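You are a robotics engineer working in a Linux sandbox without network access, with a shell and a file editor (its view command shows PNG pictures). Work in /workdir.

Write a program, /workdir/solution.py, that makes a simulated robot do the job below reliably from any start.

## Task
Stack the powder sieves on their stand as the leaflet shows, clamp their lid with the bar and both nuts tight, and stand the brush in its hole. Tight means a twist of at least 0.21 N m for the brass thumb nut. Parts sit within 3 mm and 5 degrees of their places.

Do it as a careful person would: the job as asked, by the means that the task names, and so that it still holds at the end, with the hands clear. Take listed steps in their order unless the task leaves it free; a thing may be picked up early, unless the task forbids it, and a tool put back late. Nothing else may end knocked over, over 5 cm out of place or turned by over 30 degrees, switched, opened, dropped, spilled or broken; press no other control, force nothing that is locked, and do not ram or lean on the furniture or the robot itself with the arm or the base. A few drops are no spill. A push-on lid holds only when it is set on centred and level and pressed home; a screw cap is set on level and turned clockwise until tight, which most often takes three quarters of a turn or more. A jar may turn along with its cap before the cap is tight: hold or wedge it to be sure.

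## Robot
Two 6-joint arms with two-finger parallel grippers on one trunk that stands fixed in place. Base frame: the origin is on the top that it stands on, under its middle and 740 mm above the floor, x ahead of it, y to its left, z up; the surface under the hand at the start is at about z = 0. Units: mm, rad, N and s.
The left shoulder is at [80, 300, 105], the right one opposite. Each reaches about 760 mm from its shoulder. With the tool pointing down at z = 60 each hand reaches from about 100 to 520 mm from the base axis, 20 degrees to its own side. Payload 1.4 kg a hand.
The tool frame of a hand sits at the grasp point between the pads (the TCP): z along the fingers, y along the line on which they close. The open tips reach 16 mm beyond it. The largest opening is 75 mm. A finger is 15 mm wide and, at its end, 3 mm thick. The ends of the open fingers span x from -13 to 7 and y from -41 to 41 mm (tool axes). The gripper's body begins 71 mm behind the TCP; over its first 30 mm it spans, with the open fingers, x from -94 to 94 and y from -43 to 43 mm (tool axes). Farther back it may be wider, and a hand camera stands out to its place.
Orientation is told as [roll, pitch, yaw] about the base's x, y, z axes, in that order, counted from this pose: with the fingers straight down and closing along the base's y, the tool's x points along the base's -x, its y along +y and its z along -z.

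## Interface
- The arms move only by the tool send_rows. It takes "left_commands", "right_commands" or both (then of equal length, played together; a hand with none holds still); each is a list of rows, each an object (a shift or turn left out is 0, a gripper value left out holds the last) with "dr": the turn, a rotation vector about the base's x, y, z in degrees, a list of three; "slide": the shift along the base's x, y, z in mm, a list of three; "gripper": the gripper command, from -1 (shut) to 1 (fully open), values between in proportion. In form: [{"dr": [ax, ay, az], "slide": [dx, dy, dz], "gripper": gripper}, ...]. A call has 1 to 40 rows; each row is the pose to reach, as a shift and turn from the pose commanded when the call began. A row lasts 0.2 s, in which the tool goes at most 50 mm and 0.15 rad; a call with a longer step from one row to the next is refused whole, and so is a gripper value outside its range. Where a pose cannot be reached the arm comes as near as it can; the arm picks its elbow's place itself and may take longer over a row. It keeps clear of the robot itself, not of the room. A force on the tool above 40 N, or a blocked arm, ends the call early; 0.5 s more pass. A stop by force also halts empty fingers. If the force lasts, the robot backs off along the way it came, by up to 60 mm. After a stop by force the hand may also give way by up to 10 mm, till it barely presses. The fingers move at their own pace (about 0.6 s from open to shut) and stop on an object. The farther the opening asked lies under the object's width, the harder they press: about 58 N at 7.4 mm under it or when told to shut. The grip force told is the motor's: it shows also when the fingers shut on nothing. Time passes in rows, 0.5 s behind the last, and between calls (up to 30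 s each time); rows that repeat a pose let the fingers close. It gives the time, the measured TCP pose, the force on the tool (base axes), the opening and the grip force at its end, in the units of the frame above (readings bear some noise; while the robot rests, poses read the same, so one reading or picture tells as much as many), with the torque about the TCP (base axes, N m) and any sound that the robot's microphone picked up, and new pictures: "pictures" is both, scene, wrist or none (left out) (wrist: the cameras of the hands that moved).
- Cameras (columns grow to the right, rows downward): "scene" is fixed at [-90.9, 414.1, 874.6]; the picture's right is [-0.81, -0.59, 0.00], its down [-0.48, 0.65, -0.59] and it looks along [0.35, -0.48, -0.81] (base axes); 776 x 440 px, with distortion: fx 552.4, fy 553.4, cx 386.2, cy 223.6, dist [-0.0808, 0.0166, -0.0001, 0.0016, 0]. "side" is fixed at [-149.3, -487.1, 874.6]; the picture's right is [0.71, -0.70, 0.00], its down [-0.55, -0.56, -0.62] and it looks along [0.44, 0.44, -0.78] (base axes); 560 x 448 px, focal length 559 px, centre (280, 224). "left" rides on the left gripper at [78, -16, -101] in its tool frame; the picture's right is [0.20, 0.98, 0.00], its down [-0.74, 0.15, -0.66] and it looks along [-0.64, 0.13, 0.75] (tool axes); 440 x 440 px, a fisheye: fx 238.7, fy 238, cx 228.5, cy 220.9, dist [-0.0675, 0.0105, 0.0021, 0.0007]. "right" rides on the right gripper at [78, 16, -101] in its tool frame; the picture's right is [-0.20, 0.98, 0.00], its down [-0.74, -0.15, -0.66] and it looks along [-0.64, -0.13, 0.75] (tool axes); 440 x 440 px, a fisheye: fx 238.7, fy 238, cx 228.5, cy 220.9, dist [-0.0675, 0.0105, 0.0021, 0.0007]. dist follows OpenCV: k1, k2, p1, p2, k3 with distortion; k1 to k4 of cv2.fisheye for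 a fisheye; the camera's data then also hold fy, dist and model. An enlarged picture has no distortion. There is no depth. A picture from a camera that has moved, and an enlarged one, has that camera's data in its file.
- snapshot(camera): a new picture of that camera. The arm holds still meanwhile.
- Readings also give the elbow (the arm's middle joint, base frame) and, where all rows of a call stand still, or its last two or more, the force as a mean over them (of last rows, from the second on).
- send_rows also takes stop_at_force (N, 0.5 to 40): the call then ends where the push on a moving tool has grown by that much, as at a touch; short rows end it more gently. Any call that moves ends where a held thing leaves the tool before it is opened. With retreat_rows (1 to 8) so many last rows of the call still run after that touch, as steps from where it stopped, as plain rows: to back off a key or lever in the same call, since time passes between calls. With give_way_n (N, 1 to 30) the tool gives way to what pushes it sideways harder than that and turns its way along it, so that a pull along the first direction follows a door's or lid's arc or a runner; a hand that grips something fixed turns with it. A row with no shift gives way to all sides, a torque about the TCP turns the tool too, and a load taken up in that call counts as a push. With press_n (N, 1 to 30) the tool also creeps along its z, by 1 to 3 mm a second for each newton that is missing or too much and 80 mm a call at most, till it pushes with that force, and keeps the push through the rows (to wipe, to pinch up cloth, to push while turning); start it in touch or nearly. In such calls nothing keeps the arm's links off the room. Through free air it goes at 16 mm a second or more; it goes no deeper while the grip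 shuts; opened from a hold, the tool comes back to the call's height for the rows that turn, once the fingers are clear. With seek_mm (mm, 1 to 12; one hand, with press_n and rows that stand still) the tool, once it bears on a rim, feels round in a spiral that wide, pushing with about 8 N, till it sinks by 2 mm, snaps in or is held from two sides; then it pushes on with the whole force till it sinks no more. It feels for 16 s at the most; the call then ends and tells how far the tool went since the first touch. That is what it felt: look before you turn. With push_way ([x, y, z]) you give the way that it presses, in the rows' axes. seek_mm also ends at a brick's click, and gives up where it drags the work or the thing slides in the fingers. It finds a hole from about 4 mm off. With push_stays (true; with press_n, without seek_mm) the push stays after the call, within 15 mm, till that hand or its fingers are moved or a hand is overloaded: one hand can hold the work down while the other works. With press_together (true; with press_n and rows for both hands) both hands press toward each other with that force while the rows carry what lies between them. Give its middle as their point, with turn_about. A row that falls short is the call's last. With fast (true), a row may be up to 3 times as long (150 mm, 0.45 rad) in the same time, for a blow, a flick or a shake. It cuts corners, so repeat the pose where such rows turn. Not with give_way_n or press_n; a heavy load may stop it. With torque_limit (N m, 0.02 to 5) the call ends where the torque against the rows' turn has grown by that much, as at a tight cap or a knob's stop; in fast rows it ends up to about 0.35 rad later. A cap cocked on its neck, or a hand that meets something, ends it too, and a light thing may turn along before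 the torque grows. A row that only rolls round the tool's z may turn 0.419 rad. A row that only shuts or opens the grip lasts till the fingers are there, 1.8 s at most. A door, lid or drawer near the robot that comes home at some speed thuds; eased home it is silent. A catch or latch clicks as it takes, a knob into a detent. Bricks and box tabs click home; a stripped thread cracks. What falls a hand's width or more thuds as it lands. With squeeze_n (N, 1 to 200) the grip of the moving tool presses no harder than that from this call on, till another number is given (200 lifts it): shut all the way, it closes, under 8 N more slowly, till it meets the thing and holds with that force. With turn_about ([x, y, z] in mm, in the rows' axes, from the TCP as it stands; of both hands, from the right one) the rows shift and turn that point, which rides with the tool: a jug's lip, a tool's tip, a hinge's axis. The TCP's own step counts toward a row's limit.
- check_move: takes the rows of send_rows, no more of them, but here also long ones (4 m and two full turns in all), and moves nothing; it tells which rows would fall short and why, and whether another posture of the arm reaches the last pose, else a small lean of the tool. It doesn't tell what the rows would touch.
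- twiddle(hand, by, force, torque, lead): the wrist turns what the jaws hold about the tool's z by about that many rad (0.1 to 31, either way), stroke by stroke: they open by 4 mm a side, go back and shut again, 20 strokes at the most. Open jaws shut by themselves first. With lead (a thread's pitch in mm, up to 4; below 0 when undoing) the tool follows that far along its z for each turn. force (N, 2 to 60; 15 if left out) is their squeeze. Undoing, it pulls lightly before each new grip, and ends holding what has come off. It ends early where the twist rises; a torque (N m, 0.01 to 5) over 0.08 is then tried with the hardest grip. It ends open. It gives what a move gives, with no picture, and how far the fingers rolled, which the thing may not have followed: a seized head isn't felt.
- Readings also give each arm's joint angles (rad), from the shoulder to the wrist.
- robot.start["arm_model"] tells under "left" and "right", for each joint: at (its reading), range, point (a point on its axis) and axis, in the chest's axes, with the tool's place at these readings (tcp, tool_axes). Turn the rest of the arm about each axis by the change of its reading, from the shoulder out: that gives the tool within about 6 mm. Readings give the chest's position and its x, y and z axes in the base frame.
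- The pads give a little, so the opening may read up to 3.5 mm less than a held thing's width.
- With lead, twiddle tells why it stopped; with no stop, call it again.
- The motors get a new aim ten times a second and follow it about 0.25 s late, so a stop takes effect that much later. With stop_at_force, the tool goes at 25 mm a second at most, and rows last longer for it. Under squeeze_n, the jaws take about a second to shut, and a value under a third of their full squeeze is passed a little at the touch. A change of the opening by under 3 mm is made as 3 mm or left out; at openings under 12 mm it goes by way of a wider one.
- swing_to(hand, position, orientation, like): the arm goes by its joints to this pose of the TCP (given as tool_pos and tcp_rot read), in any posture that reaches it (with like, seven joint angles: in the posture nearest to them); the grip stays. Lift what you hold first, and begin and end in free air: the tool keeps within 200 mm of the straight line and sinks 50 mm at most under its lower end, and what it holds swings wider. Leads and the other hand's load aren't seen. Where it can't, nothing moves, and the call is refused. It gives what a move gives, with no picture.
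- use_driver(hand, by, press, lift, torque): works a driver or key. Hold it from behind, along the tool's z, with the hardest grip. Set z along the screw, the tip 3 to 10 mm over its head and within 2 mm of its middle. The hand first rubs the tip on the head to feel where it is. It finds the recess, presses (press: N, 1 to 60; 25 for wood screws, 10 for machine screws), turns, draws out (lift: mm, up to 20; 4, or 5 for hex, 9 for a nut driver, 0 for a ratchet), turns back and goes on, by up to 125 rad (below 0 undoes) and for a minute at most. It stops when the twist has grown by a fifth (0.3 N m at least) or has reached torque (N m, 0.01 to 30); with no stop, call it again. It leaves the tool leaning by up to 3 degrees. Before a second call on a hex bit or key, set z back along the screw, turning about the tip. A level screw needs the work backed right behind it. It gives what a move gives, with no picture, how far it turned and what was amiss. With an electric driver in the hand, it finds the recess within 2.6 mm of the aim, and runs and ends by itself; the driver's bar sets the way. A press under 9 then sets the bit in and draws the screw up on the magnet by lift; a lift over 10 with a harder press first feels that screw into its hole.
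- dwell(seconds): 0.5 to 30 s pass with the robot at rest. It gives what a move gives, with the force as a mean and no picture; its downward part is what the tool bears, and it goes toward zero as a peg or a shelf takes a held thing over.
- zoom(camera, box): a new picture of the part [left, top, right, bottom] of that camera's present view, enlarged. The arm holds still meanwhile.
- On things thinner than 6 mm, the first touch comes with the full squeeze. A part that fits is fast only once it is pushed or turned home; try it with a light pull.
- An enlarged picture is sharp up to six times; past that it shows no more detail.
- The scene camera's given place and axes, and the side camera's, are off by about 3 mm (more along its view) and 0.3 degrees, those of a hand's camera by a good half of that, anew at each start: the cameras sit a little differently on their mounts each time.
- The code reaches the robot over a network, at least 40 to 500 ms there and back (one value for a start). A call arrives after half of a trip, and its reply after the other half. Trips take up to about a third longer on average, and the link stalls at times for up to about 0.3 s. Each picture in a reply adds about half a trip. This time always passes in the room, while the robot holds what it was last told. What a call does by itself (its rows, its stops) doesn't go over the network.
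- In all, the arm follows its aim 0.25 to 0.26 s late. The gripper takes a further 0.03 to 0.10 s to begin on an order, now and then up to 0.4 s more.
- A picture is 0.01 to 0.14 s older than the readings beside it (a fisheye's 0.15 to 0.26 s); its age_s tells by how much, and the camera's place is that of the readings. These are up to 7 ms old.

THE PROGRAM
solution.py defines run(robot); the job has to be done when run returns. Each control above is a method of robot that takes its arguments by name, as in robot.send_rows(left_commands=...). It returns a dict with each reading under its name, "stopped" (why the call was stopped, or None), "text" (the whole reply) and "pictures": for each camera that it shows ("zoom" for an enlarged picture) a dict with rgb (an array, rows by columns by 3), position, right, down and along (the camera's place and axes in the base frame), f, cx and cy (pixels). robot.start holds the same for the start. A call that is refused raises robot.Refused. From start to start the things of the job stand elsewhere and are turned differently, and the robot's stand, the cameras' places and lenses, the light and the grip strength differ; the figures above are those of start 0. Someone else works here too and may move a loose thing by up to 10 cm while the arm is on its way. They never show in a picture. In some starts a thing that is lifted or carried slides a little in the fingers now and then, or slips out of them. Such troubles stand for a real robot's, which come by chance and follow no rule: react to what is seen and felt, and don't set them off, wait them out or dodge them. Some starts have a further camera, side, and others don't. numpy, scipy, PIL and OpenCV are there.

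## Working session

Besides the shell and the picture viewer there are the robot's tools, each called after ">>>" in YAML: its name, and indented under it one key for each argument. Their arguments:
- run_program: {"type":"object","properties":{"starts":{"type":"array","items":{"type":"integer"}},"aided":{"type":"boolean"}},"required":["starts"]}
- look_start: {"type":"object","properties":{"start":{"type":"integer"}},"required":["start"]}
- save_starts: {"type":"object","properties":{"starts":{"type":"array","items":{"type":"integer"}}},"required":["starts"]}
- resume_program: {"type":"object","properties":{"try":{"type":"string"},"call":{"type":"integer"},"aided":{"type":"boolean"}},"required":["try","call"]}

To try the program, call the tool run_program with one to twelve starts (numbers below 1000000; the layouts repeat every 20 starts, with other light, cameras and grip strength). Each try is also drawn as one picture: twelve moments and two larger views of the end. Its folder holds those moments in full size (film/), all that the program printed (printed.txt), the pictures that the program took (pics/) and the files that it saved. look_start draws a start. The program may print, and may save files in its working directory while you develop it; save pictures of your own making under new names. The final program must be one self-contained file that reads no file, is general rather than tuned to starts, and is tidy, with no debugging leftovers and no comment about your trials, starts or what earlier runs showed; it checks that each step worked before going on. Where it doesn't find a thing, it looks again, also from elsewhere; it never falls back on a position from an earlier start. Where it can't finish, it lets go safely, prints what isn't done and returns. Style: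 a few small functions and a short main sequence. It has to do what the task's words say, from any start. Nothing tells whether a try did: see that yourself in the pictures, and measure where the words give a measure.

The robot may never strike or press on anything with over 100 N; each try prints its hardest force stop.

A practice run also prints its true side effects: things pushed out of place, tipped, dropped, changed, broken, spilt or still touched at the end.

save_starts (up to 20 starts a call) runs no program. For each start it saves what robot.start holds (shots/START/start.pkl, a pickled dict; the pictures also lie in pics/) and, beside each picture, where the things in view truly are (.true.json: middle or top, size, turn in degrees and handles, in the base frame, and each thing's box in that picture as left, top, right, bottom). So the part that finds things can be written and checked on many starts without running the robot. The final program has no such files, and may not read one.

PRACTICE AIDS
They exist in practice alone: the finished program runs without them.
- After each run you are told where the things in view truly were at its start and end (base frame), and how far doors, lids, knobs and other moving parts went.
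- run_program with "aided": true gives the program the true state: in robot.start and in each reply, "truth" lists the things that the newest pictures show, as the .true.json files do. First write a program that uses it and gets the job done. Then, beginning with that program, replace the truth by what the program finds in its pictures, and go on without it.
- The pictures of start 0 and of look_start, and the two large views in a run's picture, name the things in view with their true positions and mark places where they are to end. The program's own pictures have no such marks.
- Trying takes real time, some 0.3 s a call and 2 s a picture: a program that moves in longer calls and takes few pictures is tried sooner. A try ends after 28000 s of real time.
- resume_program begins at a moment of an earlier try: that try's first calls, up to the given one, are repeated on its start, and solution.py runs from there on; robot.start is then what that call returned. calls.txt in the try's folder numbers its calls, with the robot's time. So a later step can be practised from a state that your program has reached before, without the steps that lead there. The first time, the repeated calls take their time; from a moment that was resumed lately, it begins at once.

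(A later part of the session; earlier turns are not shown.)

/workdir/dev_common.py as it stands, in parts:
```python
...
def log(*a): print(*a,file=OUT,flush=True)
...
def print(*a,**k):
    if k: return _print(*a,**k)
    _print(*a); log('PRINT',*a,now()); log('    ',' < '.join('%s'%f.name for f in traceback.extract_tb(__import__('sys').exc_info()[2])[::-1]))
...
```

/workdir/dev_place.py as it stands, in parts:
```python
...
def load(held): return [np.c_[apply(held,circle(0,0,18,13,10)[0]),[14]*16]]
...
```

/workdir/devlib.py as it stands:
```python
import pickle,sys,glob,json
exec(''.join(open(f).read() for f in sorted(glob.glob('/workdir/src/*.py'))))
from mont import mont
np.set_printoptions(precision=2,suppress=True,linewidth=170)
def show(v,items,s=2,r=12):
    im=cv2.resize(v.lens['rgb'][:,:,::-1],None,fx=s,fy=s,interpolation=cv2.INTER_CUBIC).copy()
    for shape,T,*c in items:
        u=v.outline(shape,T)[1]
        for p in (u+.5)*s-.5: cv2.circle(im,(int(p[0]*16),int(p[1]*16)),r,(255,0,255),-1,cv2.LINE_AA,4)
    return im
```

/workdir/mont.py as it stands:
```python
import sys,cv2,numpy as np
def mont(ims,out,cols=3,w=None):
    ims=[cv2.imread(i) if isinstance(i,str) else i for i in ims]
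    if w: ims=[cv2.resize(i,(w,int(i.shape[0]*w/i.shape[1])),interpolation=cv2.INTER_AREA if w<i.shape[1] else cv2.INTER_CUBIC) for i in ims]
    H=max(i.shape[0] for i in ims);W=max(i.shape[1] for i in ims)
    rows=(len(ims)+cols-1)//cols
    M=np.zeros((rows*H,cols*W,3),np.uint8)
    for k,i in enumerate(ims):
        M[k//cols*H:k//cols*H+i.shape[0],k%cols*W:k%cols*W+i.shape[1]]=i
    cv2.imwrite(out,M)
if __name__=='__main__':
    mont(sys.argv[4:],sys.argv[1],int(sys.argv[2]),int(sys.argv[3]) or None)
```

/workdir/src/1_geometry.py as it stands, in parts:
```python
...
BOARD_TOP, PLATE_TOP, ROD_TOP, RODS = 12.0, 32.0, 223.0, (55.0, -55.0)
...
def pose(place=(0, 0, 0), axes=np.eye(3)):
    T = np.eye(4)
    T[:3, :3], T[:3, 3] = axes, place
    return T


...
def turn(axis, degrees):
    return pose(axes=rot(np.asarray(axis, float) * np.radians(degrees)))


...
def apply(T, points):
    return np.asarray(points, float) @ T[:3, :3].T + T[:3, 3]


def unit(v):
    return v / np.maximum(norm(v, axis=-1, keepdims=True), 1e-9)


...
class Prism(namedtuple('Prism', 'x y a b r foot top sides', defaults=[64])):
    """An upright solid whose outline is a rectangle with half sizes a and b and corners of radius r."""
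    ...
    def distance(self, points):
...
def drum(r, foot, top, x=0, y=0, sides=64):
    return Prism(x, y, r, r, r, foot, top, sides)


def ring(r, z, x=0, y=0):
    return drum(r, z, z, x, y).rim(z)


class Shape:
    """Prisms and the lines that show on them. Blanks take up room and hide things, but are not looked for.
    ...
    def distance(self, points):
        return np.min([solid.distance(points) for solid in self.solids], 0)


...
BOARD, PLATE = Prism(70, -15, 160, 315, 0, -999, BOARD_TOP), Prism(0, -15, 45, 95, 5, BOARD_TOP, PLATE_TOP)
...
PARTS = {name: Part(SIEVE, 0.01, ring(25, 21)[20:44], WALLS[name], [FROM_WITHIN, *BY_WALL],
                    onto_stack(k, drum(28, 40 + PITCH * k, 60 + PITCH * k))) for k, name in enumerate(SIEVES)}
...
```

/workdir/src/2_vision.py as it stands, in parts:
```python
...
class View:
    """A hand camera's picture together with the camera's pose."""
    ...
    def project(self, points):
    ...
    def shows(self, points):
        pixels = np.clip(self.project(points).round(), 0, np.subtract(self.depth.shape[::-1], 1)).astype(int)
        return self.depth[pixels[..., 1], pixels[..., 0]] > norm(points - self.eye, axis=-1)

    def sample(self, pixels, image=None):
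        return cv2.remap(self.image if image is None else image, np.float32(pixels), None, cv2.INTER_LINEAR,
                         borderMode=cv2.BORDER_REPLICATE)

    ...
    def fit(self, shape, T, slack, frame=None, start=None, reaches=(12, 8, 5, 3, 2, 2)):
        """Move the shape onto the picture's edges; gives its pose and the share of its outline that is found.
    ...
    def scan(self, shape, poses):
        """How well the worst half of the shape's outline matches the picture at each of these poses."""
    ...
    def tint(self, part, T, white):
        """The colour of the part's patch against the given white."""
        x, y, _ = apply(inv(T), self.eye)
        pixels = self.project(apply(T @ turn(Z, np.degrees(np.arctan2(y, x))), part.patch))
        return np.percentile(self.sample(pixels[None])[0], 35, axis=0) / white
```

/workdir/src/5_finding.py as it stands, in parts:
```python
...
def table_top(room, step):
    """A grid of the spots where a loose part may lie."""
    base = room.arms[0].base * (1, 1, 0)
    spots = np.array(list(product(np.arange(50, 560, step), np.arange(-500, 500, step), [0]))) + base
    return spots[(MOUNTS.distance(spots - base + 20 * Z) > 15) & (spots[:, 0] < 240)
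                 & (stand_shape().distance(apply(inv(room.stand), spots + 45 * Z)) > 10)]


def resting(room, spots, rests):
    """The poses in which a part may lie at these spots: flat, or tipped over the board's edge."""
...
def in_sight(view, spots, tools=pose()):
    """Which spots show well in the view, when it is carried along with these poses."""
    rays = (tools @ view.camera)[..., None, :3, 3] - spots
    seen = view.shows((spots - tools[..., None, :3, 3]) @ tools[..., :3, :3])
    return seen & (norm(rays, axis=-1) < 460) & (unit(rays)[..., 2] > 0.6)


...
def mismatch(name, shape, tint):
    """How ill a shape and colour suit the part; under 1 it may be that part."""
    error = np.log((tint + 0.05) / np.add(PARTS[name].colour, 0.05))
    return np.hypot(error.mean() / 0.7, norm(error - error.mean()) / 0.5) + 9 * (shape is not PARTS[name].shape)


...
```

View /workdir/v/m.jpg

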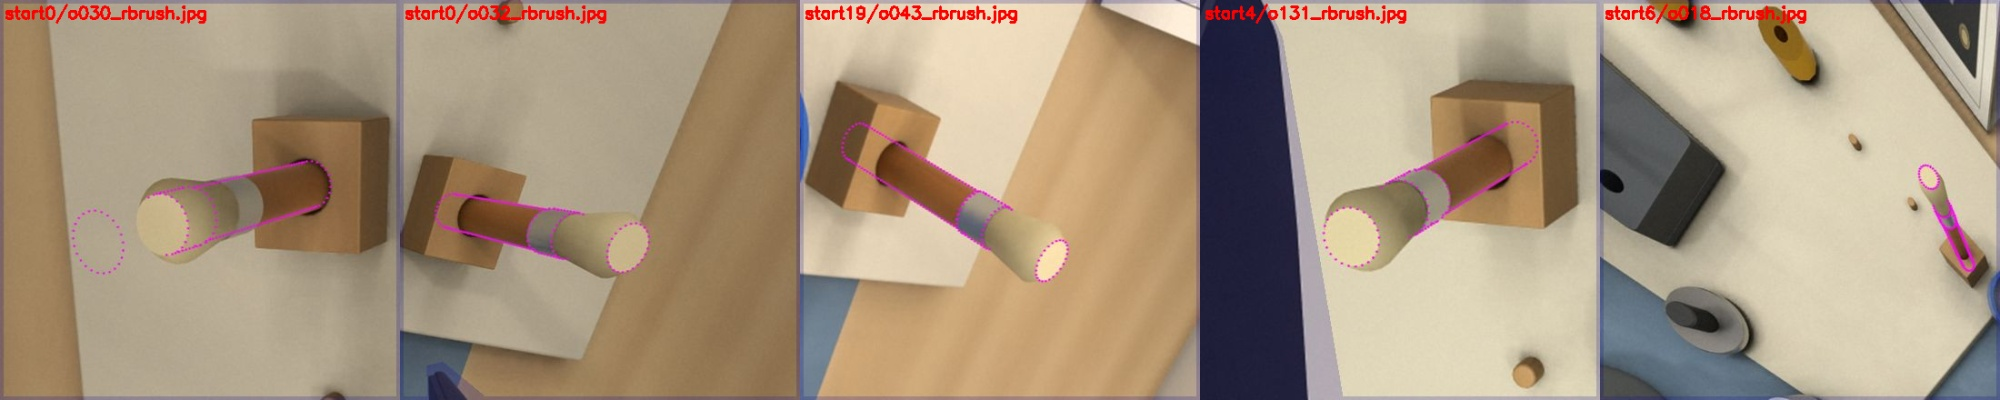

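```bash
cd /workdir && cat >> devlib.py <<'EOF'
def loadv(f):
    tag,lens,png,cam,Ts,dep,stack=pickle.load(open(f,'rb')); v=View(dict(lens,rgb=cv2.imdecode(png,1)),cam); v.depth=cv2.imdecode(dep,-1).astype(np.float32); v.Ts=Ts; v.stack=[Prism(*p) for p in stack]; return v
def start_truth(run):
    l=open(run+'/log.txt').readline(); S=np.array(l[3:l.index(']')].split(),float); return S,eval(l[l.index(']')+1:])
EOF
cat > t25.py <<'EOF'
from devlib import *
import time
class A: pass
HEAD=Shape([drum(6.4,61,73)],[ring(6.1,97)],[drum(5.9,0,23),drum(6.1,73,97),drum(7.6,83,93)],step=1.5,sure=.5)
HEAD=Shape([drum(5.9,24,61),drum(6.4,61,73)],[ring(6.1,97)],[drum(5.9,0,24),drum(6.1,73,97),drum(7.6,83,93)],step=1.5,sure=.5)
part=PARTS['brush']._replace(shape=HEAD); PARTS['brush']=part
rests=[pose()]+[turn(Z,k)@turn(X,5) for k in (0,90,180,270)]*int(sys.argv[1])
for run in sys.argv[2:]:
    S,tr=start_truth(run); c=np.array([t[1:] for t in tr if t[0]=='brush'][0],float)
    room=A(); a=A(); a.base=-S; room.arms=[a]; room.stand=pose(); a.white=np.array([205,190,165]); n=0
    for f in sorted(glob.glob(run+'/o*wide.pkl'))[2:]:
        v=loadv(f); P=apply(pose(c-Z*48),HEAD.points)
        if not v.shows(P).mean()>.9 or norm(c-v.eye)>460: continue
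        n+=1
        if n>14: break
        board = table_top(room, 15) + BOARD_TOP * Z
        board = board[(BOARD.distance(board - 99 * Z) < -15) & v.shows(board)]
        if len(board) > 40: a.white = np.percentile(v.sample(v.project(board)[None])[0], 60, axis=0)
        t0=time.time(); spots=table_top(room,4); poses=resting(room,spots[in_sight(v,spots+25*Z)],rests); scores=v.scan(HEAD,poses); o=[]; t1=time.time()
        for rank in range(60):
            if not scores.max(initial=0)>.15: break
            T=poses[scores.argmax()]; sc=scores.max(); scores[norm(poses[:,:3,3]-T[:3,3],axis=1)<22]=0
            ti=v.tint(part,T,a.white); mm=mismatch('brush',HEAD,ti); ok=norm(apply(T,(0,0,48))-c)<14
            if mm<1 or ok:
                T,sh=v.fit(HEAD,T,(5,5,5,.06,.06,.02),reaches=(4,3,2,2))
                if sh>.4 or ok: o.append('%s r%d sc%.2f mm%.1f sh%.2f'%('TRUE'+str(ti) if ok else 'x',rank,sc,mm,sh))
        print(f[9:20],'sight' if in_sight(v,c[None]-Z*23)[0] else '-','d%.0f el%.2f'%(norm(c-v.eye),unit(v.eye-c)[2]),'%.1f+%.1fs'%(t1-t0,time.time()-t1),'; '.join(o))
EOF
export OMP_NUM_THREADS=1 OPENBLAS_NUM_THREADS=1; (python3 t25.py 0 runs/028_start4 runs/028_start0 runs/028_start19 > v/p0.txt 2>&1 & python3 t25.py 1 runs/028_start4 runs/028_start0 runs/028_start19 > v/p1.txt 2>&1; wait); cut -c1-200 v/p0.txt; echo; cut -c1-200 v/p1.txt
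python3 - <<'EOF'
import glob,cv2,re
from mont import mont
ims=[]
for want in ('pan','white'):
  k=0
  for run in sorted(glob.glob('runs/028_start*')):
    c=0
    for l in open(run+'/log.txt'):
        if 'plan' in l and run[-1]!='4' and 0: break
        m=re.match(r'   see (\d+) (.) sieve .* (0\.[678]\d) at .* TRUE %s'%want,l)
        if m and c<3:
            im=pickle=__import__('pickle').load(open(glob.glob(run+'/o%03d_*.pkl'%int(m[1]))[0],'rb'))[2]; im=cv2.imdecode(im,1)[:,:,::-1].copy(); cv2.putText(im,want+' '+run[9:]+' '+m[1],(5,20),0,.7,(0,0,255),2); ims.append(cv2.resize(im,(330,330))); c+=1
mont(ims,'v/m.jpg',6)
EOF
```

```text
start4/o016 sight d283 el0.91 0.2+0.0s TRUE[0.51 0.38 0.27] r0 sc0.28 mm0.9 sh0.57
start4/o022 sight d326 el0.82 0.2+0.0s TRUE[0.41 0.28 0.16] r4 sc0.22 mm0.5 sh0.60
start4/o024 sight d327 el0.82 0.2+0.0s 
start4/o030 sight d322 el0.92 0.2+0.0s 
start4/o037 sight d404 el0.80 0.2+0.0s TRUE[0.48 0.34 0.19] r6 sc0.20 mm0.5 sh0.59
start4/o039 sight d404 el0.80 0.2+0.0s TRUE[0.49 0.34 0.19] r8 sc0.18 mm0.5 sh0.58
start4/o041 sight d294 el0.78 0.2+0.0s TRUE[0.48 0.33 0.18] r0 sc0.32 mm0.5 sh0.57
start4/o042 sight d315 el0.82 0.2+0.0s TRUE[0.45 0.31 0.19] r0 sc0.34 mm0.6 sh0.63
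start4/o047 sight d272 el0.86 0.2+0.0s TRUE[0.43 0.31 0.2 ] r0 sc0.27 mm0.7 sh0.64
start4/o051 sight d319 el0.92 0.1+0.0s 
start4/o056 - d397 el0.51 0.1+0.0s 
start4/o058 sight d391 el0.70 0.1+0.0s TRUE[0.46 0.3  0.16] r0 sc0.43 mm0.4 sh0.70
start4/o063 sight d276 el0.88 0.1+0.0s TRUE[0.54 0.49 0.41] r4 sc0.22 mm1.4 sh0.36
start4/o069 sight d417 el0.59 0.2+0.0s TRUE[0.49 0.34 0.19] r2 sc0.24 mm0.5 sh0.69
start0/o017 sight d318 el0.94 0.2+0.0s 
start0/o021 sight d411 el0.59 0.2+0.0s TRUE[0.53 0.34 0.17] r2 sc0.25 mm0.3 sh0.62
start0/o023 sight d411 el0.59 0.2+0.0s TRUE[0.57 0.38 0.21] r3 sc0.25 mm0.5 sh0.64
start0/o029 sight d285 el0.90 0.2+0.0s 
start0/o031 sight d265 el0.81 0.2+0.0s TRUE[0.61 0.4  0.23] r0 sc0.41 mm0.5 sh0.67
start19/o01 sight d338 el0.92 0.4+0.0s TRUE[0.56 0.39 0.26] r5 sc0.19 mm0.8 sh0.49
start19/o01 sight d283 el0.84 0.3+0.0s TRUE[0.5  0.33 0.2 ] r0 sc0.41 mm0.5 sh0.62
start19/o03 sight d360 el0.70 0.4+0.0s TRUE[0.48 0.31 0.18] r1 sc0.34 mm0.4 sh0.67
start19/o03 sight d379 el0.83 0.3+0.0s TRUE[0.51 0.34 0.2 ] r1 sc0.31 mm0.5 sh0.58
start19/o04 sight d380 el0.65 0.3+0.0s TRUE[0.47 0.3  0.17] r0 sc0.28 mm0.4 sh0.65

start4/o016 sight d283 el0.91 0.8+0.1s TRUE[0.51 0.38 0.27] r3 sc0.28 mm0.9 sh0.57
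start4/o022 sight d326 el0.82 0.8+0.1s TRUE[0.5  0.33 0.2 ] r1 sc0.33 mm0.5 sh0.61
start4/o024 sight d327 el0.82 0.7+0.1s TRUE[0.45 0.3  0.17] r2 sc0.30 mm0.5 sh0.57
start4/o030 sight d322 el0.92 0.7+0.1s 
start4/o037 sight d404 el0.80 0.7+0.2s TRUE[0.5  0.33 0.18] r4 sc0.28 mm0.4 sh0.61
start4/o039 sight d404 el0.80 0.9+0.1s TRUE[0.49 0.32 0.17] r2 sc0.29 mm0.4 sh0.62
start4/o041 sight d294 el0.78 0.6+0.1s TRUE[0.48 0.32 0.18] r0 sc0.40 mm0.5 sh0.58
start4/o042 sight d315 el0.82 0.7+0.1s TRUE[0.45 0.31 0.19] r0 sc0.34 mm0.6 sh0.63
start4/o047 sight d272 el0.86 0.8+0.1s TRUE[0.48 0.34 0.22] r0 sc0.33 mm0.7 sh0.50
start4/o051 sight d319 el0.92 0.5+0.0s TRUE[0.56 0.42 0.32] r11 sc0.17 mm1.0 sh0.38
start4/o056 - d397 el0.51 0.4+0.0s 
start4/o058 sight d391 el0.70 0.5+0.1s TRUE[0.46 0.3  0.16] r0 sc0.43 mm0.4 sh0.70
start4/o063 sight d276 el0.88 0.5+0.1s TRUE[0.49 0.35 0.24] r6 sc0.28 mm0.8 sh0.64
start4/o069 sight d417 el0.59 0.7+0.1s TRUE[0.5  0.34 0.18] r4 sc0.28 mm0.4 sh0.71
start0/o017 sight d318 el0.94 0.6+0.0s 
start0/o021 sight d411 el0.59 0.7+0.1s TRUE[0.51 0.33 0.17] r2 sc0.30 mm0.3 sh0.63
start0/o023 sight d411 el0.59 0.7+0.1s TRUE[0.43 0.27 0.12] r0 sc0.30 mm0.3 sh0.63
start0/o029 sight d285 el0.90 0.7+0.1s TRUE[0.58 0.4  0.25] r7 sc0.22 mm0.7 sh0.59
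start0/o031 sight d265 el0.81 0.6+0.0s TRUE[0.61 0.4  0.23] r0 sc0.41 mm0.5 sh0.67
start19/o01 sight d338 el0.92 0.7+0.1s TRUE[0.56 0.39 0.26] r18 sc0.19 mm0.8 sh0.49
start19/o01 sight d283 el0.84 0.6+0.1s TRUE[0.5  0.33 0.2 ] r1 sc0.41 mm0.5 sh0.62
start19/o03 sight d360 el0.70 0.7+0.1s TRUE[0.48 0.31 0.18] r2 sc0.34 mm0.4 sh0.67
start19/o03 sight d379 el0.83 0.6+0.1s TRUE[0.51 0.34 0.2 ] r5 sc0.31 mm0.5 sh0.58
start19/o04 sight d380 el0.65 0.6+0.0s TRUE[0.47 0.3  0.17] r1 sc0.28 mm0.4 sh0.65
```

View /workdir/v/m.jpg

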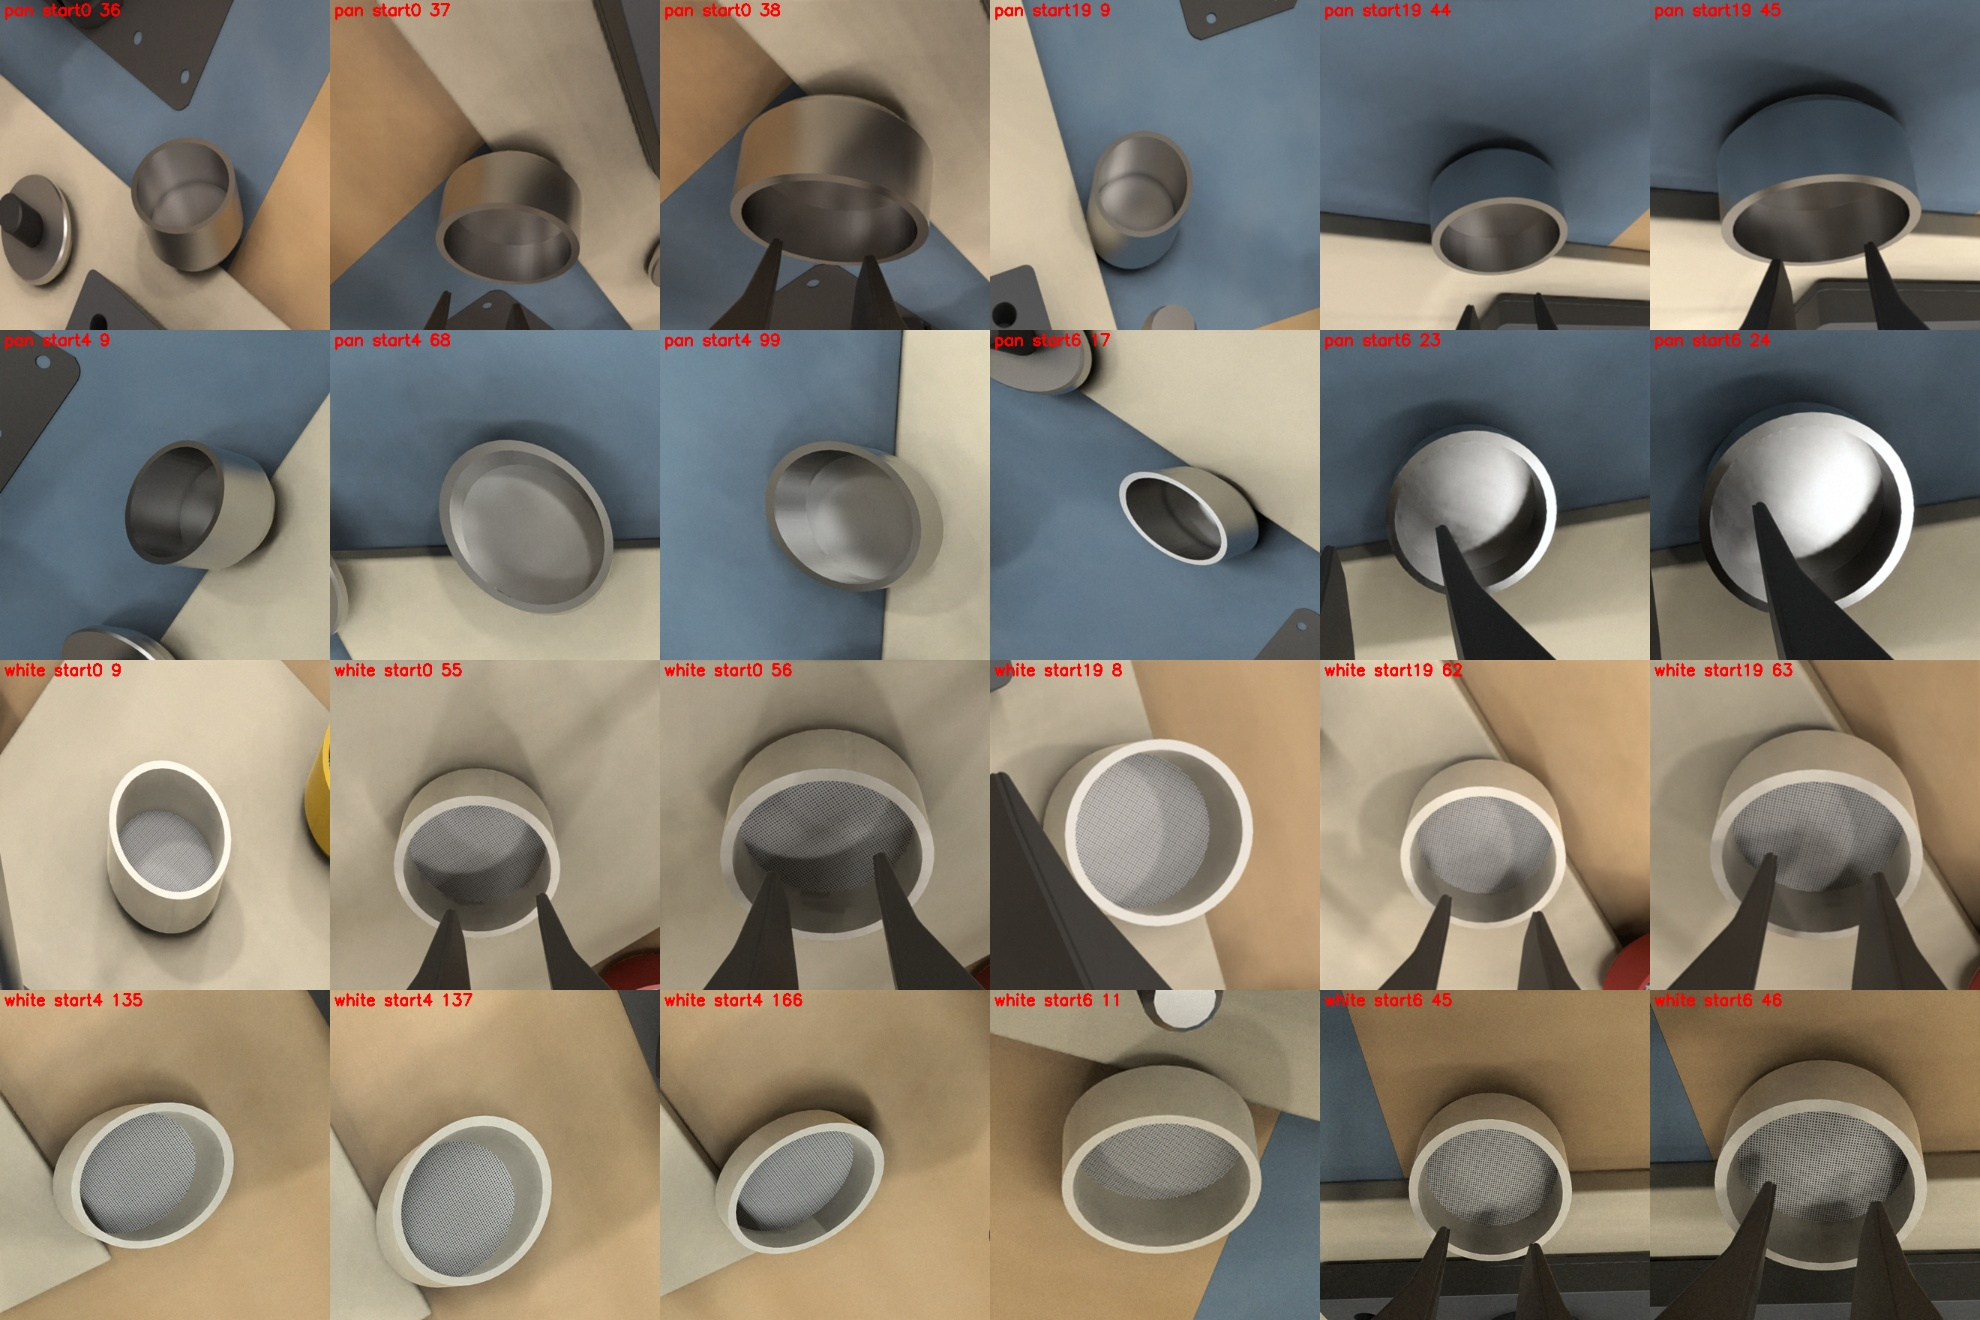

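```bash
cd /workdir && wc -l src/*.py *.py && cat build.sh
```

```text
   220 src/1_geometry.py
   147 src/2_vision.py
   225 src/3_arm.py
    77 src/4_room.py
   129 src/5_finding.py
   191 src/6_handling.py
   141 src/7_job.py
    20 ana.py
    93 common.py
   101 dev_common.py
    22 dev_exp.py
    32 dev_exp_lidbar.py
     4 dev_first.py
    71 dev_job.py
    65 dev_place.py
    27 dev_survey.py
    41 dev_util.py
    14 devlib.py
    26 dims.py
    38 exp.py
    32 kin.py
    12 mont.py
  1235 solution.py
    20 t1.py
    14 t10.py
    32 t11.py
    14 t12.py
    32 t13.py
    30 t14.py
    23 t15.py
    31 t16.py
    14 t17.py
    15 t18.py
     9 t19.py
    23 t2.py
    39 t20.py
    16 t21.py
    15 t22.py
    15 t23.py
    11 t24.py
    27 t25.py
    25 t3.py
    23 t4.py
    12 t5.py
    10 t6.py
    34 t7.py
    20 t8.py
     9 t9.py
     7 truthlib.py
   120 vis.py
  3603 total
#!/bin/bash
cd /workdir; cat src/*.py "$@" > solution.py; python3 -m py_compile solution.py && wc -l solution.py
```

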